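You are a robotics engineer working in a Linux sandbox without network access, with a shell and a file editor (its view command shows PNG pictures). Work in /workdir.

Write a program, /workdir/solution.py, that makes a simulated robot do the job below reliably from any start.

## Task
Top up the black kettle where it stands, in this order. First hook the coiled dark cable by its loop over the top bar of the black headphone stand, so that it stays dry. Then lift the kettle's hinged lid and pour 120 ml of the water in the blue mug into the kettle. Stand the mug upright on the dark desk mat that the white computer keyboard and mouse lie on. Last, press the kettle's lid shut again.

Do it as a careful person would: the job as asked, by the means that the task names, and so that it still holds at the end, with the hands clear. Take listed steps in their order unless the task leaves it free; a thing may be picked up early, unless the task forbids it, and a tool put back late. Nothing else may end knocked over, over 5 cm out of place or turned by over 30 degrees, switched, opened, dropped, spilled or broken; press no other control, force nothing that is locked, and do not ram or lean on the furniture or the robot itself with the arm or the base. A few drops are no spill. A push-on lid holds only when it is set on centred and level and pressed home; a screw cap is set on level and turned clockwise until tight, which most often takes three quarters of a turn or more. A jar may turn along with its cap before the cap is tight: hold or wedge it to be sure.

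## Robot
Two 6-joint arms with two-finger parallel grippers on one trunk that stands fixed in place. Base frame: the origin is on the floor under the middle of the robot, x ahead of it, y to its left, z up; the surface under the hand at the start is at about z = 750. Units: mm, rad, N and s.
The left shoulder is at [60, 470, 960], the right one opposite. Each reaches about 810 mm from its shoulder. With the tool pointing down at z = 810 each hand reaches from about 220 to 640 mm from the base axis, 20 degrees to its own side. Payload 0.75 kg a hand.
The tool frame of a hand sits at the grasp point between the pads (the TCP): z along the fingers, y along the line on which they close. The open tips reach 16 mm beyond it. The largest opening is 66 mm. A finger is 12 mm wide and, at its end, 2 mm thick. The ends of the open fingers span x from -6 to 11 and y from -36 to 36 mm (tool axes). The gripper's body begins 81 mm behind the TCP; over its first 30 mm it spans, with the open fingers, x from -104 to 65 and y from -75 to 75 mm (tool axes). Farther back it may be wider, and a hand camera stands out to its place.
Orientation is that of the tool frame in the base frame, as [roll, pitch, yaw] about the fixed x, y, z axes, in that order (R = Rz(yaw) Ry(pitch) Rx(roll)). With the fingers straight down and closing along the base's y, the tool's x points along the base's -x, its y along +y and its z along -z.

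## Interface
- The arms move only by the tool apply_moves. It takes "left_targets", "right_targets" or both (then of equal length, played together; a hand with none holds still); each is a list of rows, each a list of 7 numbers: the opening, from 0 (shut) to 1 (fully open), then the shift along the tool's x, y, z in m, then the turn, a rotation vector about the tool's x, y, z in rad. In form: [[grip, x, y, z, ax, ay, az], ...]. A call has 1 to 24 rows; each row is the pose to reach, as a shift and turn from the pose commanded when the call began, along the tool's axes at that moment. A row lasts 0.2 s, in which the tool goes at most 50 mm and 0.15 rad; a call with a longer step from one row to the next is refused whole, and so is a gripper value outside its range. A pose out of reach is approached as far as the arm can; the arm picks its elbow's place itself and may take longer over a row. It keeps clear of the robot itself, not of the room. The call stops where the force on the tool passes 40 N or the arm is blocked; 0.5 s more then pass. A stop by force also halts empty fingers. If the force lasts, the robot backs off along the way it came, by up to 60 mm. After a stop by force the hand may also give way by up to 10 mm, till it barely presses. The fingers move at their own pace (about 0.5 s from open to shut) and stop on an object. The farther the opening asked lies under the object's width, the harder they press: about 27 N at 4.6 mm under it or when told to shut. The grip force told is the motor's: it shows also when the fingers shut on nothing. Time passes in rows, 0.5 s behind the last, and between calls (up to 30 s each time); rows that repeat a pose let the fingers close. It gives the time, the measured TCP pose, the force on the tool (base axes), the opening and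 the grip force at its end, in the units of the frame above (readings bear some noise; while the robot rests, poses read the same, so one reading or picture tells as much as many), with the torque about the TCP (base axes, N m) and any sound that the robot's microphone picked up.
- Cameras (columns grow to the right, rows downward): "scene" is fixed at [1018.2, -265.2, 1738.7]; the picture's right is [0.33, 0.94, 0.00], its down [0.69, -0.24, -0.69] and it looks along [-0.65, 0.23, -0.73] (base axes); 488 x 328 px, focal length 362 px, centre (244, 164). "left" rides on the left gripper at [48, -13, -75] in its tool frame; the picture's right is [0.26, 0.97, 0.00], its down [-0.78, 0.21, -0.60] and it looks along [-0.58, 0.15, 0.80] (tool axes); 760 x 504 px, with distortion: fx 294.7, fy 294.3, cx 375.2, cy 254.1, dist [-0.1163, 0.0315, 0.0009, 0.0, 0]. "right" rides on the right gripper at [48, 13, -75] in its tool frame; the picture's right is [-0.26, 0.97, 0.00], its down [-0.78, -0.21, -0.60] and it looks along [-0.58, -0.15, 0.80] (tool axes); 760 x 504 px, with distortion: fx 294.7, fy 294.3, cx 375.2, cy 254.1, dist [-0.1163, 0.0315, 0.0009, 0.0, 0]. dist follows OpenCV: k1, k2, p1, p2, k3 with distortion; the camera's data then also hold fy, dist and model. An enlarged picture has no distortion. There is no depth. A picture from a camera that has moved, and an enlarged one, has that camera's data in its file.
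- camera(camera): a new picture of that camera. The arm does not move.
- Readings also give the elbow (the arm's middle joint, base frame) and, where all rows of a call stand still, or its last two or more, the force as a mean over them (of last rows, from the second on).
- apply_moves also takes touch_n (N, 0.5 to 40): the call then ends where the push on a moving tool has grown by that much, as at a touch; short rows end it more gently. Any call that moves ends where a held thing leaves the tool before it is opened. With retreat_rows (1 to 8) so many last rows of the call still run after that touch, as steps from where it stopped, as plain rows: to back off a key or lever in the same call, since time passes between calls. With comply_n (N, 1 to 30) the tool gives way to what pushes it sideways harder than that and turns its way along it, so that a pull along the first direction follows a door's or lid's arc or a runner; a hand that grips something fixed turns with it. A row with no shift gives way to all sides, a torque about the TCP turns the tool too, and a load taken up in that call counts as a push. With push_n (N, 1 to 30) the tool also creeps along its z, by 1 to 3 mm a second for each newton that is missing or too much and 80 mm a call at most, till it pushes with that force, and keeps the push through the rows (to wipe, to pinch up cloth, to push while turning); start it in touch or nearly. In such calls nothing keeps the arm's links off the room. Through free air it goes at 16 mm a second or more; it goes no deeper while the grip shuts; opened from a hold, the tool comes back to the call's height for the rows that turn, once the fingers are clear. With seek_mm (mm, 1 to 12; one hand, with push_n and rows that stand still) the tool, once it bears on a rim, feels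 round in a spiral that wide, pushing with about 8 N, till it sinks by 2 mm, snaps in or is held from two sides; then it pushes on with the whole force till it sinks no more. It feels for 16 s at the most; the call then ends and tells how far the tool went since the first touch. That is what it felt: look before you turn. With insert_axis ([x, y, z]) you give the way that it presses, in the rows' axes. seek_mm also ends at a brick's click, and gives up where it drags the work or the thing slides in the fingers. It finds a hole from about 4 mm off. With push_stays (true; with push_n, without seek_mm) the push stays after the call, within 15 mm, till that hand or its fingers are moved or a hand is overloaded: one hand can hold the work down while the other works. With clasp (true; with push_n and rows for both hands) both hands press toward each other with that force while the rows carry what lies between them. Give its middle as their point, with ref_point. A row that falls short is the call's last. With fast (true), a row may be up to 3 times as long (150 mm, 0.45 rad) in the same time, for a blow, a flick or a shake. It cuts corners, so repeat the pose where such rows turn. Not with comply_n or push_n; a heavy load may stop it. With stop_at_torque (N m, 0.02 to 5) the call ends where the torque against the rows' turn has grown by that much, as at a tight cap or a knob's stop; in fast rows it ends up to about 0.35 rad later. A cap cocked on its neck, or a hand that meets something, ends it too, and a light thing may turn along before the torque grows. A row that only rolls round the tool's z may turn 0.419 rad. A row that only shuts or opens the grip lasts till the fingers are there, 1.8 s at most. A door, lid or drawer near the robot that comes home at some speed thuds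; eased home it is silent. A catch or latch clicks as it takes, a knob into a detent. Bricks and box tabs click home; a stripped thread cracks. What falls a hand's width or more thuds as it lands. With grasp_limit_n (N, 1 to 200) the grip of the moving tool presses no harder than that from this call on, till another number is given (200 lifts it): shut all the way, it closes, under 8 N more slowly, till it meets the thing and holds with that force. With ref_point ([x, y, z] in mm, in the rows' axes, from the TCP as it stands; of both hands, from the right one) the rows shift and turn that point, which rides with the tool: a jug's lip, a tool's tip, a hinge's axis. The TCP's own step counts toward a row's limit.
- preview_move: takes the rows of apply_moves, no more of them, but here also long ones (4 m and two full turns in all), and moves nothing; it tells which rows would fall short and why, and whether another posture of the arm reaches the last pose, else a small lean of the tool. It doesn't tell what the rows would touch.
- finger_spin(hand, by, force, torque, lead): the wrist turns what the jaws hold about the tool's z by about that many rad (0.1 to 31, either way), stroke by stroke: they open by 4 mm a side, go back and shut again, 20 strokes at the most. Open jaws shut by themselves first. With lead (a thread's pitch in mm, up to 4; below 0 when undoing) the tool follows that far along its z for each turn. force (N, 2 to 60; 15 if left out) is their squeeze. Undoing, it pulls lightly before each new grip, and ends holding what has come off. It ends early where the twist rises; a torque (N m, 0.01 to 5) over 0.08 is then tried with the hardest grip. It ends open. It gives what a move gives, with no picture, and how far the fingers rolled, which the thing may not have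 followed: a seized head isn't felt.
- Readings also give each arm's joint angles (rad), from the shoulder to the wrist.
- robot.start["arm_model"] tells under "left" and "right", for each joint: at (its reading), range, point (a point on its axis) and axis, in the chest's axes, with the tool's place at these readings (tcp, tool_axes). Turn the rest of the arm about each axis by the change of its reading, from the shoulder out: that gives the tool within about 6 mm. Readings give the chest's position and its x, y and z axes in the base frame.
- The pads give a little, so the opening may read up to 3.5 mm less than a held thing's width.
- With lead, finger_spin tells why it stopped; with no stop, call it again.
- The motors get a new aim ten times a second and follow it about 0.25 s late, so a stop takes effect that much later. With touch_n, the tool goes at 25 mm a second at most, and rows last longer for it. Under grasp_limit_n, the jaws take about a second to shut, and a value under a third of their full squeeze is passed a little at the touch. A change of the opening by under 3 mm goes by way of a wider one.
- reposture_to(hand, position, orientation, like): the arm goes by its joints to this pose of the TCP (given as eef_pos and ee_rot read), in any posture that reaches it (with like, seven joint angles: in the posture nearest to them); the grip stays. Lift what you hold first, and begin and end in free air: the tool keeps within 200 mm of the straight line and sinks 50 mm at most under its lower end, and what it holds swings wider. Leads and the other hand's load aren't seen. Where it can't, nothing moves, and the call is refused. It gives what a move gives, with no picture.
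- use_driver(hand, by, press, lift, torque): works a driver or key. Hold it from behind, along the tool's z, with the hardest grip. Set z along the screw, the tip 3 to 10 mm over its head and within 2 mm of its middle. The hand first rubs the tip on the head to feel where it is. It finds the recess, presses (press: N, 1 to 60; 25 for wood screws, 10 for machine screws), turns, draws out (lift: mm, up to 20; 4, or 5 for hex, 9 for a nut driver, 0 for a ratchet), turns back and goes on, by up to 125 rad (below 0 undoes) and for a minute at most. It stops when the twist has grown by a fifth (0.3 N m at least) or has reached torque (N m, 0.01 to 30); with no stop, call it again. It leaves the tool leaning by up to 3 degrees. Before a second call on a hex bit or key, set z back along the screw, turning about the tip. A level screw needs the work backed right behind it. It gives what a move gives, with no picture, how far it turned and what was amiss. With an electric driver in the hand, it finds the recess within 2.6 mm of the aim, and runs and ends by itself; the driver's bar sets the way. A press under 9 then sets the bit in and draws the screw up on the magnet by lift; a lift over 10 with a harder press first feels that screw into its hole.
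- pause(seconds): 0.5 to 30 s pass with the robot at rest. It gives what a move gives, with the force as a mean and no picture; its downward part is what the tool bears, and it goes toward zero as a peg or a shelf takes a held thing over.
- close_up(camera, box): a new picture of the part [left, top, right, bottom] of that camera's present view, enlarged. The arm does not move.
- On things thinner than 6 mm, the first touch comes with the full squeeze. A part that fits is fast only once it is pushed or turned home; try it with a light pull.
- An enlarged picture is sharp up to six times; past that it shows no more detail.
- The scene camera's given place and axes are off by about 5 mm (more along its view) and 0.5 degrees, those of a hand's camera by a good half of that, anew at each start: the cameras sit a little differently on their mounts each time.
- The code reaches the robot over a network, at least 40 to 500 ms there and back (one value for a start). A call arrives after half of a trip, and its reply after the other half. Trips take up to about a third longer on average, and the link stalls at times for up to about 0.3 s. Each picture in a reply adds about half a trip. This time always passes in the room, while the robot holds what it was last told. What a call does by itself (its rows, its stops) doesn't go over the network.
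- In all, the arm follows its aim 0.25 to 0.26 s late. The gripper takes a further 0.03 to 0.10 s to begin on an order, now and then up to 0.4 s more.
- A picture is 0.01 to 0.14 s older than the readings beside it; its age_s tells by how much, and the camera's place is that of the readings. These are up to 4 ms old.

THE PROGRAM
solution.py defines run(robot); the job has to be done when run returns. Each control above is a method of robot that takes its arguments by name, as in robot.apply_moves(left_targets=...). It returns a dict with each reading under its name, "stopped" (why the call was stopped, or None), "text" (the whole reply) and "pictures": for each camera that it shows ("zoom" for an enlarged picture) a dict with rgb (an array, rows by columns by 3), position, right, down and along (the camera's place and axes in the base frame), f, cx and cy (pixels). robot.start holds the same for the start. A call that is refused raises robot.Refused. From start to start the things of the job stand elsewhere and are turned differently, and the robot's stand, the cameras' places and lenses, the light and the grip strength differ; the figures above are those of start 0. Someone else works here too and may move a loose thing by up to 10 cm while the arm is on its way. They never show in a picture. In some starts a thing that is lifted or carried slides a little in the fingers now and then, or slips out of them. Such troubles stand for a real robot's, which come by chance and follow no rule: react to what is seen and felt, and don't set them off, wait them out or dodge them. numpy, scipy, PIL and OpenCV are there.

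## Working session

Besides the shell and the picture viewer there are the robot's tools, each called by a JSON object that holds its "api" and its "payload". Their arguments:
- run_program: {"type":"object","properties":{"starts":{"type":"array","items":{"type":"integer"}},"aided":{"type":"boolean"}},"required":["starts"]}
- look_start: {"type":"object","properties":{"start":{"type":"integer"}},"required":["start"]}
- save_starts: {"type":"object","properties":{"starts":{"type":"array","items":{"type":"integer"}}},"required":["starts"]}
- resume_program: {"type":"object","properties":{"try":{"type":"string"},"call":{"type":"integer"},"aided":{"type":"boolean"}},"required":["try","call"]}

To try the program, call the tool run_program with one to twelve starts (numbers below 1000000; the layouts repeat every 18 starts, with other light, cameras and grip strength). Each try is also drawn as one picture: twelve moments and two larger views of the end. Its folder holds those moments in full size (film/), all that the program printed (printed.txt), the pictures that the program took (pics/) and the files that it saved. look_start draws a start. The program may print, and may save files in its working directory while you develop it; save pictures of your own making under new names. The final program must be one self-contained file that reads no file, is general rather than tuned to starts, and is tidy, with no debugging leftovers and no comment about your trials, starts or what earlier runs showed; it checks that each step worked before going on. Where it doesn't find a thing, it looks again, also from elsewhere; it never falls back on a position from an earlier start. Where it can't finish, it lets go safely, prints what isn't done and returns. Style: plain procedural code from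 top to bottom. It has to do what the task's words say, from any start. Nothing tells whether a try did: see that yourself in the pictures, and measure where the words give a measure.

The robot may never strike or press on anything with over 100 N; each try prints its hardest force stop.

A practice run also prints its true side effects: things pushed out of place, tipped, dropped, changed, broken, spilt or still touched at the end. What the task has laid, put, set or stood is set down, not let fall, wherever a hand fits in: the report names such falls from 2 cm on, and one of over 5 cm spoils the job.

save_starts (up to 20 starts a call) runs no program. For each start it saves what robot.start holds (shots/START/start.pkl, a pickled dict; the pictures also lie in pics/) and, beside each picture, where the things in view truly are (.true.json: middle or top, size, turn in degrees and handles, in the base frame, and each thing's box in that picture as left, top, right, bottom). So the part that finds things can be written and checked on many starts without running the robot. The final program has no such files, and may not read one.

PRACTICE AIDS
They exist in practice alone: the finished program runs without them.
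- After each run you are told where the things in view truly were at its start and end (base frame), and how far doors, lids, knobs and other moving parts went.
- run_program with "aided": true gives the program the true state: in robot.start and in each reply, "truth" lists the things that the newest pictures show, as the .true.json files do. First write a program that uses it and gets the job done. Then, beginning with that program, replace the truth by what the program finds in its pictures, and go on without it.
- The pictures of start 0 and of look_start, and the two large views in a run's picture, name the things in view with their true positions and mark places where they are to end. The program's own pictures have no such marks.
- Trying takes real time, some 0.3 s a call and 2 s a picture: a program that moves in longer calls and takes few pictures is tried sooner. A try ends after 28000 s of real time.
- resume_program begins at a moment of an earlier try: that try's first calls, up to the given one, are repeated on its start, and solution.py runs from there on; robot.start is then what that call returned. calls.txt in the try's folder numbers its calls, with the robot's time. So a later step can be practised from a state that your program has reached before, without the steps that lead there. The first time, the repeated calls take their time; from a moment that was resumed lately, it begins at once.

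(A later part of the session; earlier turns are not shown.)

```bash
cd /workdir/dev; cat p6_cable.py p7_lid.py p9_run.py
```

```text
# ---------------------------------------------------------------- the cable

COIL_OPENING, COIL_RELEASE = 38.0, 22.0
THREAD = np.array([(98, 0, 288), (82, 0, 281), (66, 0, 272), (52, 0, 264), (38, 0, 261), (26, 0, 257),
                   (24, 0, 251)], float)


def cable_grasps():
    """Tool poses in the cable's axes with one finger inside the coil and the tips just over the desk."""
    around, tilt, flip = grid(np.arange(45, 316, 15), (-42, -35, -25, -12, 0, 12, 25, 35, 42), (0, 180))
    poses = (shift(COIL * heading(around)) @ turn(Z, around - np.pi / 2) @ turn(Y, np.pi + tilt) @ turn(Z, flip)
             @ shift(-1.5, 0, -11))
    lowest = placed(poses, np.array([[-5.0, 0, 16], [8, 0, 16]]))[..., 2].min(-1)
    return shift(0, 0, 1.0 - lowest) @ poses


def threadings(stand):
    """Rows of the cable's poses that take its loop over the tip of the bar, and the cost of each row."""
    face, spin, lean, skew = grid((-90, 90), np.arange(0, 360, 20), (0, 12, 24), (-24, -12, 0, 12, 24))
    facing = turn(Z, skew) @ turn(Y, face - lean) @ turn(Z, spin) @ shift(0, 0, -COIL_Z)
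    askew = np.hypot(lean - 12 * DEG, skew) / (30 * DEG)
    return stand @ shift(THREAD) @ facing[:, None], -0.5 * askew ** 2 - 0.1 * (1 + facing[:, 2, 0]) ** 2


def hangings(w, arm, holds, count):
    """For poses of the cable in the hand: the best worth of hanging it, and the tool's poses for that.
    A coil that is held at its top would stay on the finger."""
    rows, liking = threadings(w.things["stand"])
    tools = inverse(holds)
    poses = rows @ (shift(4 * unit(tools[:, :3, 3] * [1, 1, 0])) @ tools)[:, None, None]
    leave = poses[:, :, -1:] @ shift(0, 0, np.array([-15.0, -35, -60]))
    q, room = joint_path(arm, np.concatenate([poses, leave], 2))
    on_top = np.maximum(poses[:, :, -1, 2, 3] - rows[:, -1, 2, 3], 0) / COIL
    worth = liking + ease(room, 15 * DEG) - on_top ** 2
    best = np.full(len(holds), -np.inf), np.zeros((len(holds), len(THREAD), 4, 4))
    for k, hold in enumerate(holds):
        tried = ranked(worth[k], count)
        if len(tried):
            way, load = q[k, tried], SimpleNamespace(name="cable", pose=hold)
            opened = carried(tool_at(arm, way[:, len(THREAD) - 1:]), finger_balls(COIL_RELEASE))
            total = (worth[k, tried] + ease(clearance(w, arm, way, touched=["stand"], load=load).min(-1) - 5, 20)
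                     + ease(clearance(w, arm, way[:, :len(THREAD) - 1], 12, load=load).min(-1) - 1, 10)
                     + ease(room_left(w, arm, opened, ["cable"]).min(-1), 12))
            best[0][k], best[1][k] = total.max(), poses[k, tried[total.argmax()]]
    return best


def plan_cable(w, arm):
    """The grasp, in the cable's axes, that is best for both taking it up and hanging it."""
    grasps = cable_grasps()
    q, room = joint_path(arm, shift(0, 0, np.array([0.0, 30, 70])) @ w.things["cable"] @ grasps[:, None])
    fingers = carried(tool_at(arm, q), finger_balls(COIL_OPENING))
    worth = (ease(room, 12 * DEG) + ease(room_left(w, arm, arm_balls(arm, q)).min(-1) - 4, 20)
             + ease(room_left(w, arm, fingers, ["cable", "desk"]).min(-1) - 3, 15))
    tried = ranked(worth, 150)
    if not len(tried):
        return None
    total = worth[tried] + hangings(w, arm, inverse(grasps[tried]), 40)[0]
    return grasps[tried[total.argmax()]] if np.isfinite(total.max()) else None


def take_cable(w, arm):
    """Tries to pinch the coil and lift it; tells whether the hand has it."""
    grasp = plan_cable(w, arm)
    if grasp is None:
        return False
    arm.opening = COIL_OPENING
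    if not close_in(w, arm, "cable", shift(0, 0, np.array([75.0, 28, -1])) @ grasp):
        return False
    hold = inverse(tool_now(arm)) @ w.things["cable"]
    if not 3 < grip(w, arm, 0) < 18:
        grip(w, arm, COIL_OPENING)
    glide(w, arm, shift(0, 0, 70) @ tool_now(arm), 12)
    if 3 < arm.width < 18:
        arm.load = SimpleNamespace(name="cable", pose=hold)
    return arm.load is not None


def seat_cable(arm, view):
    """Fits the way that the coil sits in the fingers; tells whether it is still there."""
    def moved(x):
        return view.tool @ shift(x[3:]) @ twist(np.r_[x[:3], 0, 0, 0]) @ arm.load.pose
    if arm.width < 3:
        return False
    view = SimpleNamespace(**{**vars(view), "screen": view.screen[:0]})
    pose = moved(fit_outline([view], lambda x: [(CABLE, moved(x))], [0.08, 0.15, 0.12, 3, 1.5, 3], (5, 3, 2)))
    if support([view], [(CABLE, pose)], (), 1.5) > 0.27:
        arm.load.pose = inverse(view.tool) @ pose
    return True


def thread_cable(w, arm):
    """Tries to take the loop over the bar and let it go there; tells whether it got that far."""
    seat_cable(arm, take(w, arm.hand))
    worth, poses = hangings(w, arm, arm.load.pose[None], 400)
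    if not np.isfinite(worth[0]):
        return False
    loops = inverse(w.things["stand"]) @ poses[0] @ arm.load.pose
    if not travel(w, arm, joints_for(arm, poses[0, 0])[0], 30):
        return False
    for ahead in (loops[:2], loops[2:]):
        view, before = take(w, arm.hand), tool_now(arm)
        if not seat_cable(arm, view) or not confirm(w, "stand", view):
            return False
        way = w.things["stand"] @ ahead @ inverse(arm.load.pose)
        if glide(w, arm, way, 8) or gap(tool_now(arm), way[-1])[0] > 10 or arm.width < 3:
            glide(w, arm, np.concatenate([way[-2::-1], [before]]), 8, learn=False)
            return False
    grip(w, arm, COIL_RELEASE)
    arm.load = None
    del w.things["cable"]
    glide(w, arm, tool_now(arm) @ shift(0, 0, -60), 8)
    return True


def hanging_support(w, view):
    """How well a view shows the cable's loop around the bar, hanging in the likeliest way that isn't edge on."""
    def hung(x):
        return (w.things["stand"] @ shift(x[0], 0, BAR) @ turn(Z, x[1]) @ turn(X, x[2])
                @ shift(0, 0, x[4] + BAR_RADIUS + COIL_HALF - COIL) @ turn(Y, x[3] + np.pi / 2))
    guesses = [np.array([along, swing * DEG, rock * DEG, 0, 0])
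               for along, swing, rock in product(range(-22, 60, 6), range(-36, 37, 18), range(-40, 41, 20))]
    guesses = [x for x in guesses if abs(unit(view.pose[:3, 3] - hung(x)[:3, 3]) @ hung(x)[:3, 2]) > 0.45]
    guesses.sort(key=lambda x: -support([view], [(LOOP, hung(x))], (), 3))
    fits = [guess + fit_outline([view], lambda x: [(LOOP, hung(guess + x))], [5, 0.2, 0.2, 0.15, 2], (4, 3, 2))
            for guess in guesses[:5]]
    return max([support([view], [(LOOP, hung(x))], (), 1.5) for x in fits], default=0.0)


def cable_hangs(w, arm):
    """Looks at the bar, from more than one side if need be."""
    for sides in ((-25, -12, 0, 12, 25), (-45, -30, 135, 150), (30, 45, 210, 225), (0, 165, 180, 195)):
        stand = w.things["stand"]
        bearings = np.arctan2(stand[1, 0], stand[0, 0]) / DEG + np.array(sides)
        view = watch(w, arm, (stand @ shift(20, 0, BAR - 25))[:3, 3], 130, (0, 15, 30, 45), bearings)
        if view and not confirm(w, "stand", view):
            look_for(w, arm, "stand")
        if view and hanging_support(w, view) > 0.37:
            return True
    return False


def hang_cable(w):
    arm = nearest_arm(w, "stand")
    for _ in range(6):
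        if arm.load or take_cable(w, arm):
            if thread_cable(w, arm):
                if cable_hangs(w, arm):
                    return rest(w, arm)
                w.things["cable"] = shift(w.things["stand"][:3, 3])
            elif arm.width > 3:
                look_for(w, arm, "stand")
                continue
        arm.load = None
        look_for(w, arm, "cable")
    raise RuntimeError("the cable doesn't get onto the bar")


# ---------------------------------------------------------------- the lid

KNOB_OPENING, LID_WIDE = 48.0, 70 * DEG


def swings(w, arm, first, last):
    """The best way to take the knob from one angle of the lid to another: its worth and (around, tilt, tilt at the end)."""
    around, tilt, slip = grid(np.arange(0, 360, 15), np.arange(-60, 61, 12), np.arange(-60, 61, 15))
    keep = np.abs(tilt + slip) < 65 * DEG
    choices = np.column_stack([around, tilt, tilt + slip])[keep]
    angles = np.linspace(first, last, 6)
    poses = knob_poses(w.things["kettle"], choices, angles)
    back = shift(0, 0, np.array([-25.0, -50]))
    q, room = joint_path(arm, np.concatenate([poses[:, :1] @ back[::-1], poses, poses[:, -1:] @ back], 1))
    askew = np.abs(np.sin(choices[:, 0]))
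    worth = ease(room, 15 * DEG) - 0.25 * askew ** 2 - 0.3 * (choices[:, 1:] ** 2).sum(1) - 0.2 * slip[keep] ** 2
    tried = ranked(worth, 150)
    if not len(tried):
        return -np.inf, None
    total, known = worth[tried], w.lid
    for column, w.lid in enumerate(np.r_[first, first, angles, last, last]):
        total = (total + ease(clearance(w, arm, q[tried, column], KNOB_OPENING, touched=["lid"]) - 3, 15) / 4)
    w.lid = known
    return total.max(), choices[tried[total.argmax()]]


def knob_poses(kettle, choices, angles):
    """Tool poses that hold the knob at each angle of the lid, while it swivels between the pads."""
    share = (angles - angles[0]) / (angles[-1] - angles[0])
    tilt = choices[..., 1:2] + (choices[..., 2:] - choices[..., 1:2]) * share
    return lid_pose(kettle, angles) @ shift(KNOB) @ turn(Z, choices[..., :1]) @ turn(Y, np.pi + tilt) @ shift(-1.5, 0, -3)


def see_lid(w, arm):
    """Looks at the kettle from above and finds its place and the angle of its lid."""
    for attempt in range(3):
        view = watch(w, arm, w.things["kettle"][:3, 3] + (RIM + 30) * Z, 150 + 30 * attempt, (35, 50, 65))
        if view and fit_kettle(w, view):
            return
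        look_for(w, arm, "kettle")
    raise RuntimeError("the kettle's lid can't be seen")


def lid_support(view, kettle, angle):
    """A lid that is nearly shut counts only as far as its knob shows, as its edge is much like the kettle's rim."""
    whole, knob = (support([view], [(shape, lid_pose(kettle, angle))], [(KETTLE, kettle)], 2) for shape in (LID, LID_KNOB))
    return whole if angle > 20 * DEG else min(whole, 2 * knob)


def fit_kettle(w, view):
    """Fits the kettle's place and the angle of its lid to a view, if it shows them; in doubt the lid is as it was."""
    def parts(x):
        kettle = shift(x[:3]) @ body @ turn(Z, x[3])
        return [(KETTLE, kettle), (LID, lid_pose(kettle, angle + x[4]))]
    body, angle, blockers = w.things["kettle"], w.lid, blockers_for(w, "kettle")
    body = parts(fit_outline([view], lambda x: parts(x)[:1], [8, 8, 2, 0.1, 0.1], (7, 4, 2.5), blockers))[0][1]
    angle = max(np.arange(0, 86, 2) * DEG, key=lambda a: lid_support(view, body, a) + 0.15 * np.exp(-((a - w.lid) / 0.3) ** 2))
    x = fit_outline([view], parts, [4, 4, 2, 0.05, 0.05], (4, 2.5, 1.5), blockers)
    if support([view], parts(x), blockers, 1.5) < SURE - 0.05:
        return False
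    w.things["kettle"], w.lid = parts(x)[0][1], angle + x[4]
    return True


def swing_lid(w, last):
    """Tries to take the lid by its knob to an angle, and lets go; gives the arm, with the tool's pose at the knob if it got there."""
    plans = {hand: swings(w, arm, w.lid, last) for hand, arm in w.arms.items()}
    arm = w.arms[max(plans, key=lambda hand: plans[hand][0])]
    worth, choice = plans[arm.hand]
    if not np.isfinite(worth):
        raise RuntimeError("neither arm can work the kettle's lid")
    rest(w, other_arm(w, arm))
    poses = knob_poses(np.eye(4), choice, np.linspace(w.lid, last, 12))
    arm.opening = KNOB_OPENING
    if close_in(w, arm, "kettle", poses[0] @ shift(0, 0, np.array([-75.0, -35, 0]))):
        if 15 < grip(w, arm, 0, grasp_limit_n=10) < 29 and not glide(w, arm, w.things["kettle"] @ poses[1:], 8, learn=False):
            w.lid = last
        grip(w, arm, KNOB_OPENING, grasp_limit_n=200)
        glide(w, arm, tool_now(arm) @ shift(0, 0, -50), 10)
    return arm


def open_lid(w):
    for _ in range(4):
        arm = swing_lid(w, LID_OPEN - 2 * DEG)
        see_lid(w, arm)
        if w.lid > LID_WIDE:
            return rest(w, arm)
    raise RuntimeError("the kettle's lid doesn't open")


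def press_lid(w, arm):
    """Presses the knob straight down with the shut fingertips."""
    tilt, around = grid((0, 12, 24), np.arange(0, 360, 15))
    tips = shift(KNOB + 3 * Z) @ turn(Z, around) @ turn(Y, np.pi + tilt) @ shift(-1.5, 0, -16)
    stages = shift(0, 0, np.array([50.0, 15, 2])) @ tips[:, None]
    q, room = joint_path(arm, w.things["kettle"] @ stages)
    worth = ease(room, 25 * DEG) + ease(clearance(w, arm, q, 0, touched=["lid"]).min(-1) - 3, 15) - 2 * tilt ** 2
    arm.opening = 0
    for k in ranked(worth - 0.1 * np.abs(q[:, 0] - joints_now(arm)).max(-1), 1):
        if close_in(w, arm, "kettle", stages[k]):
            over = tool_now(arm)
            glide(w, arm, shift(0, 0, -10) @ over, 2, learn=False)
            glide(w, arm, shift(0, 0, 50) @ over, 10)


def shut_lid(w):
    for _ in range(4):
        arm = swing_lid(w, 0.0) if w.lid > 8 * DEG else nearest_arm(w, "kettle")
        if w.lid <= 8 * DEG:
            press_lid(w, arm)
        see_lid(w, arm)
        if w.lid < 3.5 * DEG:
            return rest(w, arm)
    raise RuntimeError("the kettle's lid doesn't shut")


# ---------------------------------------------------------------- the job

def let_go(w):
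    """Sets down whatever is held and takes the hands away."""
    for arm in w.arms.values():
        try:
            if has(arm, "mug") and arm.width > 2.5:
                set_mug(w, arm, on_desk(w, arm, 420))
            elif arm.load and arm.width > 2.5:
                lying = w.things["cable"] @ inverse(arm.load.pose)
                if travel(w, arm, joints_for(arm, shift(0, 0, 70) @ lying)[0]) and not glide(w, arm, lying, 8):
                    grip(w, arm, COIL_OPENING)
                    arm.load = None
                    glide(w, arm, shift(0, 0, 70) @ lying)
            if not arm.load:
                rest(w, arm)
        except (RuntimeError, w.robot.Refused) as error:
            print(f"the {arm.hand} hand stays where it is: {error}")


def run(robot):
    steps = [(survey, None), (find_things, None), (hang_cable, "hang the cable"), (open_lid, "open the lid"),
             (top_up, "pour the water"), (mug_to_mat, "stand the mug on the mat"), (shut_lid, "shut the lid")]
    w = make_world(robot)
    for number, (step, _) in enumerate(steps):
        try:
            step(w)
        except (RuntimeError, robot.Refused) as error:
            print(f"{error}; not done: " + ", ".join(words for _, words in steps[number:] if words))
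            let_go(w)
            return
    print("done")
```

```bash
cd /workdir/dev; cat p8_mug.py
```

```text
# ---------------------------------------------------------------- the mug

TOP_UP, RIM_OPENING, TIPPING = 120.0, 44.0, 5.5 * DEG
FLOW = 0.21   # ml a second that run over the lip, for each (ml that stand above it) ** 1.5


def rim_holds(lean=28 * DEG):
    """Poses of the mug in the tool's axes when its wall is pinched from a slant, with either finger inside."""
    around, side = grid(np.arange(40, 321, 20), (-90, 90))
    return (shift(4.8, 34.3 * np.sign(side), -11.5) @ turn(Y, np.pi - lean) @ turn(Z, -side - around)
            @ shift(0, 0, -MUG_HEIGHT))


def pouring(w, arm, choices, tilts):
    """The mug's poses as it tips; a choice is the bearing, the lip's angle from the handle and the lip's least height.
    To spare the arm's reach, the lip stays nearer to the shoulder until the water runs."""
    toward, lip, least = np.moveaxis(np.asarray(choices)[..., None], -2, 0)
    above = np.maximum(np.interp(tilts, np.array([30, 45, 60, 80]) * DEG, (88, 62, 44, 30)), least)
    mouth = placed(w.things["kettle"], np.array([[-17, 0, RIM]]))[0]
    nearer = np.interp(tilts - tilts[0], np.array([0, 8, 16]) * DEG, (40, 16, 2))[:, None] * unit((arm.shoulder - mouth) * [1, 1, 0])
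    return (shift(mouth + nearer) @ turn(Z, toward) @ shift(-11 - 0.12 * above, 0, above)
            @ turn(Y, tilts) @ shift(-MUG_BORE - 2, 0, -MUG_HEIGHT) @ turn(Z, -lip))


def hidden_share(w, arm, q, mugs):
    """Share of the held mug that the arm hides from the scene camera."""
    points = placed(mugs, np.array([(x, y, z) for x, y in ((30, 0), (-30, 0), (0, 30), (0, -30)) for z in (5, 75)]))
    return behind_balls(arm_balls(arm, q), points, w.whole["scene"].pose[:3, 3]).mean(-1)


def pourings(w, arm, holds, tilts, count, near=None):
    """For poses of the mug in the hand: the best worth of pouring from it, and the choice for that, perhaps near another.
    A lip aside from the fingers lets the mug swivel, most of all toward the line of the fingers."""
    toward, aside, least = grid(np.arange(0, 360, 8), np.arange(-48, 49, 12), np.array([30, 55, 80, 105]) / DEG)
    best = np.full(len(holds), -np.inf), np.zeros((len(holds), 3))
    for k, (hold, tool) in enumerate(zip(holds, inverse(holds))):
        choices = np.column_stack([toward, wrap(np.arctan2(tool[1, 3], tool[0, 3]) + np.pi + aside), least])
        mugs = pouring(w, arm, choices, tilts)
        q, room = joint_path(arm, mugs @ tool)
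        liking = -np.where(aside * hold[1, 3] > 0, 3, 0.6) * aside ** 2 - (least / 170) ** 2
        worth = liking + 1.5 * ease(room, 16 * DEG) + ease(np.abs(choices[:, 1]) - 30 * DEG, 20 * DEG)
        if near is not None:
            worth -= 0.6 * np.abs(wrap(choices - near)[:, :2]).sum(1)
        tried = ranked(worth, count)
        if len(tried):
            load = SimpleNamespace(name="mug", pose=hold)
            total = (worth[tried] + 1.5 * ease(clearance(w, arm, q[tried], 14, touched=["kettle"], load=load).min(-1) - 6, 25)
                     + ease(clearance(w, arm, q[tried], 14, load=load).min(-1) - 2, 10)
                     - hidden_share(w, arm, q[tried, -2], mugs[tried, -2]) ** 2)
            best[0][k], best[1][k] = total.max(), choices[tried[total.argmax()]]
    return best


def places_at(w, arm, spots):
    """Poses for standing the mug at those of some spots that are free, and the worth of each."""
    spots = np.column_stack([spots[:, :2], surface_height(w, spots)])
    poses = (shift(spots)[:, None] @ turn(Z, np.arange(0, 360, 20) * DEG)).reshape(-1, 4, 4)
    worth = (ease(room_left(w, arm, carried(poses, LOADS["mug"]), ["desk", "mug"]) - 8, 25)
             + 0.5 * ease(np.abs((poses[:, :3, 3] - w.mat.edge) @ w.mat.inward) - MUG_RADIUS, 50))
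    return poses[np.isfinite(worth)], worth[np.isfinite(worth)]


def on_mat(w, arm):
    along = np.arange(w.mat.ends[0] + 70, w.mat.ends[1] - 70, 30)[:, None] * np.cross(Z, w.mat.inward)
    return places_at(w, arm, np.vstack([w.mat.edge + depth * w.mat.inward + along for depth in (60, 75, 95)]))


def on_desk(w, arm, width):
    """Places between the robot and the mat, up to some way to either side."""
    spots = np.array(list(product((242, 265, 290, 320, 355, 395, 435, 475), range(-width, width + 1, 30), [DESK])))
    return places_at(w, arm, spots[(spots - w.mat.edge) @ w.mat.inward < 0])


def settings(w, arm, holds, places):
    """For poses of the mug in the hand: the best worth of standing it on one of the places, and its pose there."""
    poses = places[0] @ inverse(holds)[:, None]
    q, room = joint_path(arm, np.stack([shift(0, 0, 70) @ poses, poses], 2))
    worth = places[1] + ease(room, 20 * DEG)
    best = np.full(len(holds), -np.inf), np.zeros((len(holds), 4, 4))
    for k in range(len(holds)):
        tried = ranked(worth[k], 40)
        if len(tried):
            total = worth[k, tried] + ease(clearance(w, arm, q[k, tried], RIM_OPENING, ["desk"], skip=["mug"]).min(-1) - 8, 25)
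            best[0][k], best[1][k] = total.max(), places[0][tried[total.argmax()]]
    return best


def takings(w, arm, mugs):
    """For poses of the standing mug: the worth of taking it up in each of the rim holds."""
    q, room = joint_path(arm, shift(0, 0, np.array([0.0, 45, 95])) @ mugs[..., None, None, :, :] @ inverse(rim_holds())[:, None])
    worth, able = ease(room, 14 * DEG), room > 0
    worth[able] += ease(clearance(w, arm, q[able][:, ::2], RIM_OPENING, skip=["mug"]).min(-1) - 4, 20)
    return worth


def relays(w, taker, uses):
    """Places between the arms from which one can take the mug, with their worth; uses: that of each hold afterwards."""
    poses, worth = on_desk(w, taker, 180)
    worth = worth + (takings(w, taker, poses) + uses).max(-1)
    return poses[np.isfinite(worth)], worth[np.isfinite(worth)]


def toward_mat(w, arm):
    """Places for an arm to leave the mug: on the mat, or else where the other arm can take it there."""
    other = other_arm(w, arm)
    direct, relayed = on_mat(w, arm), relays(w, other, settings(w, other, rim_holds(), on_mat(w, other))[0] - 0.8)
    return np.vstack([direct[0], relayed[0]]), np.r_[direct[1], relayed[1]]


def water_in(level, tilt):
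    """Millilitres in the tilted mug when the water stands at this level in its middle."""
    across = np.arange(0.25 - MUG_BORE, MUG_BORE, 0.5)
    depth = np.maximum(np.asarray(level)[..., None] - MUG_FLOOR + across * np.tan(tilt)[..., None], 0)
    return depth @ np.sqrt(MUG_BORE ** 2 - across ** 2) / 1000


def water_kept(tilt):
    return water_in(MUG_HEIGHT - MUG_BORE * np.tan(tilt), tilt)


def tilt_to_keep(water):
    """The tilt at which so many ml stand level with the lip."""
    tilts = np.arange(85, 20, -0.5) * DEG
    return np.interp(water, water_kept(tilts), tilts)


def left_after(water, tilts):
    """Millilitres that stay in the mug when it goes through tilts, one a row."""
    for before, after in zip(tilts, tilts[1:]):
        for share in np.arange(0.05, 1, 0.1):
            water = water - 0.02 * FLOW * np.maximum(water - water_kept(before + share * (after - before)), 0) ** 1.5
    return water


def sweep_to_keep(water, keep, first):
    """Tilts, one a row, that tip the mug from a first tilt and bring it back with so many ml left."""
    ramp = np.linspace(0, 1, 2 + int((tilt_to_keep(keep) - first) / TIPPING))
    rise = np.r_[ramp, np.ones(int(np.clip((water - keep) / 15, 0, 3))), ramp[-2::-1]]
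    peaks = np.arange(85 * DEG, first, -0.5 * DEG)
    return first + rise * (np.interp(keep, left_after(water, first + np.outer(rise, peaks - first)), peaks) - first)


def gauge(w, arm):
    """Looks into the standing mug from a slant, finds its place and gives the millilitres in it."""
    for bearings in (range(0, 360, 30), (60, 90, 120), (240, 270, 300), (150, 180, 210)):
        view = watch(w, arm, w.things["mug"][:3, 3] + MUG_HEIGHT * Z, 90, (68, 76), bearings)
        if view and not confirm(w, "mug", view):
            look_for(w, arm, "mug")
        elif view:
            view = zoom_on(w, arm.hand, w.things["mug"][:3, 3] + 60 * Z, 70)
            mug, rim, _ = fit_mug(view, w.things["mug"], (4, 2, 1), (0.03, 0.03))
            level, edge = water_level(view, mug)
            if rim > 0.3 and edge > 0.2 and tilt_of(mug) < 5 * DEG:
                return water_in(level, 0.0)
    raise RuntimeError("the water in the mug can't be seen")


def side_views(w, arm, mug):
    """Enlarged views of the held mug, as many as are asked for: the scene camera's and, if it is tilted, the free hand's."""
    centre, free = (mug @ shift(MUG.middle))[:3, 3], other_arm(w, arm)
    yield zoom_on(w, "scene", centre, 85)
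    if tilt_of(mug) > 20 * DEG:
        view = watch(w, free, centre, 260, (5, 20, 35)) and zoom_on(w, free.hand, centre, 85)
        rest(w, free)
        yield view


def seat_mug(w, arm):
    """Fits the way that the mug sits in the fingers, with its tilt as seen from the side; tells whether it is there.
    It may swivel between the pads, but can hardly rock."""
    view, middle = take(w, arm.hand), shift(0, 0, MUG_HEIGHT - 10)
    guess, tilts, pads = view.tool @ arm.load.pose, (0.15, 0.004), view.tool[:3, 1]
    for side in filter(None, side_views(w, arm, guess)):
        fits = [fit_mug(side, guess, (20, 12, 6, 3, 1.5, 1)[first:], (0.15, 0.05), pads) for first in range(4)]
        mug, _, share = max(fits, key=lambda fit: fit[2])
        if share > 0.3 and abs(mug[:3, 2] @ pads) < 0.1:
            guess, tilts = shift((guess @ middle - mug @ middle)[:3, 3]) @ by_handle(side, mug), (0.003, 0.003)
            break
    for reaches in ((10, 6, 3, 1.5), (20, 15, 10, 6, 3, 1.5)):
        mug, rim, _ = fit_mug(view, guess, reaches, tilts, pads)
        if rim > 0.25 and arm.width > 2.5:
            w.things["mug"] = by_handle(view, mug)
            arm.load.pose = inverse(view.tool) @ w.things["mug"]
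            return True
    return False


def check_hold(w, arm):
    if not seat_mug(w, arm):
        raise RuntimeError("the mug has left the fingers")


def held_well(arm):
    """Whether the rim still lies behind the grasp point."""
    return (arm.load.pose @ shift(0, 0, MUG_HEIGHT))[2, 3] < 1


def take_mug(w, arm, uses):
    """Pinches the mug's rim and lifts it; uses: the worth of each of the rim holds for what follows."""
    for _ in range(5):
        worth = takings(w, arm, w.things["mug"]) + uses
        if not np.isfinite(worth.max()):
            return False
        arm.opening = RIM_OPENING
        if close_in(w, arm, "mug", shift(0, 0, np.array([95.0, 42, 0])) @ inverse(rim_holds()[worth.argmax()])):
            standing, hold = w.things["mug"], inverse(tool_now(arm)) @ w.things["mug"]
            if 3.5 < grip(w, arm, 0) < 13:
                arm.load = SimpleNamespace(name="mug", pose=hold)
                glide(w, arm, shift(0, 0, 18) @ tool_now(arm), 4)
                if seat_mug(w, arm) and not glide(w, arm, shift(0, 0, 40) @ righted(w.things["mug"]) @ inverse(arm.load.pose), 8):
                    if seat_mug(w, arm):
                        return True
                if arm.width > 2.5:
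                    glide(w, arm, standing @ inverse(arm.load.pose), 4, learn=False)
                arm.load, w.things["mug"] = None, standing
            grip(w, arm, RIM_OPENING)
            glide(w, arm, shift(0, 0, 70) @ tool_now(arm), 10)
        look_for(w, arm, "mug")
    raise RuntimeError("the mug can't be taken up")


def set_mug(w, arm, places):
    """Stands the held mug on one of the places, rather a near one, and takes the hand off it."""
    for _ in range(4):
        far, turned = gap(places[0], righted(w.things["mug"]))
        (worth,), (place,) = settings(w, arm, arm.load.pose[None], (places[0], places[1] - far / 900 - turned / 10))
        arrived = np.isfinite(worth) and travel(w, arm, joints_for(arm, shift(0, 0, 60) @ place @ inverse(arm.load.pose))[0], 18)
        check_hold(w, arm)
        if arrived and not glide(w, arm, shift(0, 0, 16) @ place @ inverse(arm.load.pose), 8):
            check_hold(w, arm)
            if glide(w, arm, shift(0, 0, -6) @ place @ inverse(arm.load.pose), 2.5, learn=False) != "out of reach":
                grip(w, arm, RIM_OPENING)
                arm.load, w.things["mug"] = None, place
                glide(w, arm, shift(0, 0, 70) @ tool_now(arm), 8)
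                return
    raise RuntimeError("there is no way to set the mug down")


def kettle_stays(w, arm):
    """Whether the open kettle is still where it was, as the scene camera or else the free hand sees it."""
    kettle, lid = w.things["kettle"], w.lid
    view = from_afar(w, "kettle", 40)
    if not (view and fit_kettle(w, view) and w.lid > LID_WIDE and gap(kettle, w.things["kettle"])[0] < 15):
        w.things["kettle"], w.lid = kettle, lid
        see_lid(w, other_arm(w, arm))
        rest(w, other_arm(w, arm))
    if w.lid < LID_WIDE:
        raise RuntimeError("the kettle's lid has fallen")
    if gap(kettle, w.things["kettle"])[0] > 15:
        return False
    w.things["kettle"], w.lid = kettle, lid
    return True


def over_kettle(w, arm, tilts, choice):
    """Brings the mug to the kettle's mouth at the first tilt, in legs, as it may shift in the fingers.
    Gives the choice of `pouring`, or None if the mug had better be taken anew."""
    least = None
    for _ in range(7):
        planned = arm.load.pose
        (worth,), (choice,) = pourings(w, arm, planned[None], tilts, 400, choice)
        least = least or min(worth - 1, -2)
        goal = joints_for(arm, pouring(w, arm, choice, tilts)[0] @ inverse(planned))[0]
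        path = route(w, arm, goal) if worth > least and held_well(arm) else None
        if path is None:
            return None
        tilt = tilt_of(w.things["mug"])
        steep = mug_tilt(arm, path) > max(tilt + 20 * DEG, 27 * DEG)
        stopped = follow(w, arm, path[:steep.argmax()] if steep.any() else path, 18 if tilt < 20 * DEG else 10)
        check_hold(w, arm)
        if kettle_stays(w, arm) and not stopped and not steep.any() and tilt_of(inverse(planned) @ arm.load.pose) < 4 * DEG:
            return choice
    return None


def pour(w, arm, tilts, water, goal):
    """Pours till `goal` ml are left, in brisk sweeps, as a stream that dies away would cling to the mug's side.
    The second sweep makes up for how the mug has shifted during the first. Tells whether all were made."""
    choice, tools = None, []
    for keep in [(water + goal) / 2, goal] if water - goal > 75 else [goal]:
        choice = over_kettle(w, arm, tilts, choice)
        if choice is None:
            return False
        water = left_after(water, [tilt_of(tool @ arm.load.pose) for tool in tools])
        tools = pouring(w, arm, choice, sweep_to_keep(water, keep, tilts[0])) @ inverse(arm.load.pose)
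        path, room = joint_path(arm, tools)
        if room < -3 * DEG or glide(w, arm, tools[0], 5):
            return False
        note(w, w.robot.pause(seconds=1.5))
        if play(w, arm, path[1:]):
            glide(w, arm, tools[0], 30)
            return False
    return True


def take_to_pour(w, tilts):
    """Takes the mug with the arm that pours best, if need be from a better place; gives the arm and where it may leave the mug."""
    near, ways = nearest_arm(w, "mug"), []
    for arm in w.arms.values():
        ends = toward_mat(w, arm)
        uses = 2 * pourings(w, arm, rim_holds(24 * DEG), tilts, 150)[0] + settings(w, arm, rim_holds(), ends)[0]
        ways.append(((takings(w, arm, w.things["mug"]) + uses).max(), arm, uses, ends, None))
        places = relays(w, arm, uses)
        worth = takings(w, near, w.things["mug"]) + settings(w, near, rim_holds(), places)[0]
        ways.append((worth.max() - 0.6, arm, uses, ends, places))
    worth, arm, uses, ends, places = max(ways, key=lambda way: way[0])
    if not np.isfinite(worth):
        raise RuntimeError("neither arm can pour into the kettle")
    if places:
        move_mug(w, near, places)
    rest(w, other_arm(w, arm))
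    see_lid(w, arm)
    if w.lid < LID_WIDE:
        open_lid(w)
    return (arm, ends) if take_mug(w, arm, uses) else (None, None)


def move_mug(w, arm, places):
    rest(w, other_arm(w, arm))
    if take_mug(w, arm, settings(w, arm, rim_holds(), places)[0]):
        set_mug(w, arm, places)


def top_up(w):
    full = water = gauge(w, nearest_arm(w, "mug"))
    if full < TOP_UP + 15:
        raise RuntimeError("there is too little water in the mug")
    tilts = np.linspace(min(tilt_to_keep(full) - 7 * DEG, 42 * DEG), tilt_to_keep(full - TOP_UP) + 6 * DEG, 5)
    for _ in range(6):
        arm, ends = take_to_pour(w, tilts)
        if arm:
            poured = pour(w, arm, tilts, water, full - TOP_UP)
            set_mug(w, arm, ends if poured and held_well(arm) else on_desk(w, arm, 420))
            water = gauge(w, arm)
        if full - water > TOP_UP - 10:
            print(f"poured {full - water:.0f} ml")
            return
    raise RuntimeError(f"only {full - water:.0f} ml are poured")


def mug_to_mat(w):
    for _ in range(4):
        if (w.things["mug"][:3, 3] - w.mat.edge) @ w.mat.inward > MUG_RADIUS:
            return
        worths = {hand: (takings(w, arm, w.things["mug"]) + settings(w, arm, rim_holds(), toward_mat(w, arm))[0]).max()
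                  for hand, arm in w.arms.items()}
        arm = w.arms[max(worths, key=worths.get)]
        move_mug(w, arm, toward_mat(w, arm))
        gauge(w, arm)
    raise RuntimeError("the mug doesn't get onto the mat")
```

```bash
cd /workdir/dev; cat e6.py rec.py pr.sh t85.py dump.py ed.py
```

```text
def traced(name, show=None):
    f = globals()[name]
    def g(*a, **k):
        t0 = time.process_time(); r = f(*a, **k)
        print('  ' * 2, f'[{len(ROBOT.log) - 1}] {name}', *[x for x in a if isinstance(x, (str, float, int))], *[x.hand for x in a if hasattr(x, 'hand')], '->', show(r, *a, **k) if show else r, f'({time.process_time() - t0:.1f}s)')
        return r
    globals()[name] = g
def tr(name):
    t = truth_pose(ROBOT, name)
    return t and {k: t[k] for k in ('centre', 'top', 'yaw', 'tilt', 'now') if k in t}
def sup(w, name, view): return round(support([view], parts_of(w, name, w.things[name]), blockers_for(w, name), 1.5), 2)
def trace_all():
    traced('confirm', lambda r, w, name, view: (r, sup(w, name, view), xyyaw(w.things[name]), round(w.things[name][2, 3], 1), tr(name)))
    traced('search', lambda r, w, name, *a: (r[0] is not None and xyyaw(r[0]), round(r[1], 2), tr(name)))
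    traced('refit', lambda r, w, name, view: (view.camera, r is not None, r is not None and np.round([support([view], parts_of(w, name, r), blockers_for(w, name), 1.5), *gap(r, w.things[name])], 2)))
    traced('calibrate'); traced('find_mat', lambda r, w: r and (r.edge, r.inward, r.ends))
    traced('travel'); traced('watch', lambda r, *a, **k: r is not None)
    traced('glide', lambda r, w, arm, poses, *a, **k: (r, 'off', tool_now(arm)[:3, 3] - np.reshape(poses, (-1, 4, 4))[-1][:3, 3], 'F', ROBOT.last.get(arm.hand + '_force'), 'w', arm.width))
    traced('grip'); traced('hanging_support'); traced('gauge'); traced('water_level', lambda r, *a: np.array(r))
    traced('fit_mug', lambda r, view, *a: (view.camera, round(view.f), round(tilt_of(r[0]) / DEG, 1), np.array(r[1:])))
    traced('seat_cable', lambda r, arm, view: (r, round(support([view], [(CABLE, view.tool @ arm.load.pose)], (), 1.5), 2), arm.load.pose[:3, 3], arm.load.pose[:3, 2], tr('cable')))
    traced('seat_mug', lambda r, w, arm: (r, round(tilt_of(w.things['mug']) / DEG, 1), placed(arm.load.pose, np.array([[0, 0, 95.]]))[0].round(), arm.load.pose[:3, 2], 'w', arm.width, 'bend', round((arm.motors[2] - arm.crank) / DEG), 'F', round(np.linalg.norm(ROBOT.last[arm.hand + '_force'])), tr('mug')))
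    traced('fit_kettle', lambda r, w, view: (r, sup(w, 'kettle', view), xyyaw(w.things['kettle']), round(w.lid / DEG, 1), tr('lid')))
    traced('pourings', lambda r, *a: (round(r[0].max(), 2), r[1][r[0].argmax()] / [DEG, DEG, 1])); traced('settings', lambda r, *a: (round(r[0].max(), 2), xyyaw(r[1][r[0].argmax()]))); traced('swings', lambda r, *a: (round(r[0], 2), r[1] is not None and r[1] / DEG))
    traced('plan_cable', lambda r, *a: r is not None and r[:3, 2])
    traced('over_kettle', lambda r, *a: r is not None)
    for name in ('take_mug', 'pour', 'set_mug'):
        def after(f, name=name):
            def g(w, *a):
                r = f(w, *a); checkpoint(w, name); return r
            return g
        globals()[name] = after(globals()[name])
    traced('play', lambda r, w, arm, path, **k: (r, ROBOT.log[-1][2]['time'] - ROBOT.log[-2][2]['time'], len(path))) if 0 else None
    traced('sweep_to_keep', lambda r, *a: round(r.max() / DEG, 1))
    f = globals()['take']
    def keep(w, *a):
        v = f(w, *a); v.call = len(ROBOT.log) - 1; SHOTS.append(v); v.things = dict(w.things); v.lid = w.lid
        v.loads = {h: arm.load and (arm.load.name, arm.load.pose) for h, arm in w.arms.items()}
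        return v
    globals()['take'] = keep
SHOTS = []
def run(robot):
    global ROBOT
    robot = ROBOT = Recorder(robot)
    trace_all()
    sys.stdout = open('trace.txt', 'w', buffering=1)
    w = restore(robot, RESUME) if RESUME else make_world(robot)
    try:
        for step in STEPS:
            print('==', step); globals()[step](w)
            if step != 'survey': checkpoint(w, step)
    except Exception:
        traceback.print_exc(file=sys.stdout); checkpoint(w, 'fail')
    finally:
        robot.save(); sys.stdout.close(); sys.stdout = sys.__stdout__
        print(''.join(l for l in open('trace.txt') if l.startswith(('poured', 'Runtime', 'Refused')) or 'Error' in l))
        for v in SHOTS: v.cache = {}
        pickle.dump([v for v in SHOTS if not any(v is u for u in w.views)], open('shots.pkl', 'wb'))


# ======================= development only
import pickle, time, sys, traceback
np.set_printoptions(suppress=True, linewidth=200, precision=2)
class Recorder:
    def __init__(self, robot):
        self.robot, self.start, self.Refused, self.log = robot, robot.start, robot.Refused, []
        self.truth = {}
        self.keep('start', {}, robot.start)
    def keep(self, name, kw, r):
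        self.last = {**self.__dict__.get('last', {}), **r}
        for t in r.get('truth', []): self.truth[t['name'] + (' top' if 'top' in t else '')] = t
        self.log.append((name, kw, {k: v for k, v in r.items() if k not in ('pictures', 'scene', 'left', 'right', 'zoom')},
                         {c: {k: v for k, v in p.items() if k != 'rgb'} for c, p in r.get('pictures', {}).items()}))
    def __getattr__(self, name):
        def call(**kw):
            r = getattr(self.robot, name)(**kw)
            self.keep(name, kw, r)
            if r.get('stopped'): print('  STOP call', len(self.log) - 1, r['stopped'])
            for line in r['text'].split('\n'):
                if 'sound' in line or 'hear' in line: print('  SOUND call', len(self.log) - 1, line)
            return r
        return call
    def save(self):
        pickle.dump(self.log, open('log.pkl', 'wb'))
def dump_world(w, name):
    d = {k: v for k, v in vars(w).items() if k != 'robot'}
    for v in w.views: v.cache = {}
    pickle.dump(d, open(name, 'wb'))
def truth_pose(robot, name):
    key = {'cable': 'coiled cable', 'stand': 'headphone stand top', 'lid': 'kettle lid'}.get(name, name)
    t = robot.truth.get(key)
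    return {k: v for k, v in t.items() if k in ('centre', 'top', 'yaw', 'tilt', 'now', 'foot_top_z', 'pivot') or k not in ('name', 'size', 'box', 'handles', 'moves', 'axis', 'shut_open')} if t else None
def status(w, arm, label, *names):
    r = w.robot.last; h = arm.hand
    print(f'[{len(w.robot.log) - 1}]', label, 't', r.get('time'), 'tcp', tool_now(arm)[:3, 3], 'F', r.get(h + '_force'), 'T', r.get(h + '_wrist_torque'), 'w', arm.width, r.get(h + '_finger_force'), *[truth_pose(w.robot, n) for n in names])
def checkpoint(w, name):
    print('CHECKPOINT', name, 'call', len(w.robot.log) - 1)
    w.truth = w.robot.truth
    dump_world(w, name + '.pkl')
def restore(robot, path):
    w = SimpleNamespace(**pickle.load(open(path, 'rb'))); w.robot = robot
    robot.truth.update({k: v for k, v in w.truth.items() if k not in robot.truth})
    return w
def xyyaw(p): return np.array([p[0, 3], p[1, 3], np.arctan2(p[1, 0], p[0, 0]) / DEG])
#!/bin/bash
d=/workdir/runs/$1; [ -d $d ] || d=$(ls -d /workdir/runs/$1* | head -1); f=$d/trace.txt; [ -f $f ] || f=$d/printed.txt
sed -E "s/np\.float64\(([^)]*)\)/\1/g; s/array\(//g; s/\]\)/]/g; s/np\.True_/T/g; s/np\.False_/F/g; s/ +/ /g; s/\.0([],}])/\1/g; s/'//g; s/ \(0\.[0-9]s\)//; s/\(the readings are from.*measured one//; s/the force on the tool passed its limit/force/; s/([0-9]{2,}\.[0-9])[0-9]*/\1/g; s/centre: //; s/yaw: //; s/tilt: /t/; s/None, off, //; s/, / /g; s/\[ /[/g" $f | cut -c1-200
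from u import *
import sol
TRUE = {'030_start38': 77, '030_start39': 58, '030_start40': 63, '030_start42': 63, '030_start44': 53, '030_start45': 67, '030_start48': 180, '030_start49': 68, '026_start29': 62}
def data():
    if os.path.exists('gauges.pkl'): return pickle.load(open('gauges.pkl', 'rb'))
    out = []
    for run, left in TRUE.items():
        S = pickle.load(open(run_dir(run) + '/shots.pkl', 'rb')); held = min(v.call for v in S if v.loads['left'] and v.loads['left'][0] == 'mug')
        for v in S:
            if v.camera != 'scene' and v.f > 400 and not v.loads[v.camera]:
                mug, rim, share = fit_mug(v, v.things['mug'], (8, 4, 2, 1), (0.03, 0.03)); v.cache = {}
                out.append((run, 180 if v.call < held else left, v, mug, rim, share))
    pickle.dump(out, open('gauges.pkl', 'wb')); return out
if __name__ == '__main__':
    last = None
    for run, true, v, mug, rim, share in data():
        eye = placed(inverse(mug), v.pose[None, :3, 3])[0]; level, edge = water_level(v, mug); v.cache = {}
        if last != (run, true): print('\n', run[-2:], true, end=': ')
        last = run, true
        print(f"[{np.degrees(np.arctan2(eye[2] - 95, np.hypot(*eye[:2]))):.0f}° t{tilt_of(mug)/DEG:.1f} {level:.1f} e{edge:.2f} {water_in(level, 0.0) - true:+.0f}]", end=' ')
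def dump(w, arm):
    mug = tool_now(arm) @ arm.load.pose; top = mug[:3, 3] + 60 * mug[:3, 2]
    phi, up, dx = grid(np.arange(0, 360, 15), np.array([40, 90, 140]) / DEG, np.array([0, -60, -120]) / DEG)
    s = np.linspace(0, 1, 25)
    mugs = shift(top + s[:, None] * (up[:, None, None] * Z + dx[:, None, None] * X)) @ turn(heading(phi)[:, None], 112 * DEG * s) @ shift(-top) @ mug
    q, room = joint_path(arm, mugs @ inverse(arm.load.pose))
    clear = clearance(w, arm, q).min(-1)
    k = np.argmax(np.minimum(room / DEG, clear / 2)); print('dump', room[k] / DEG, clear[k])
    follow(w, arm, q[k], 25); w.robot.pause(seconds=6); take(w, 'scene'); print(tr('mug'))
def sub(f, a, b):
    s = open(f).read(); assert s.count(a) == 1, (f, a, s.count(a)); open(f, 'w').write(s.replace(a, b))
def func(f, name, new):
    import re
    s = open(f).read()
    m = re.search(rf'^def {name}\(.*?(?=^\S|\Z)', s[s.index(f'\ndef {name}(') + 1:].replace('def ', 'def ', 1), re.S | re.M)
    start = s.index(f'\ndef {name}(') + 1
    nxt = re.search(r'\n\n\n(?=\S)|\Z', s[start:])
    open(f, 'w').write(s[:start] + new.strip('\n') + (s[start + nxt.start():] or '\n'))
```

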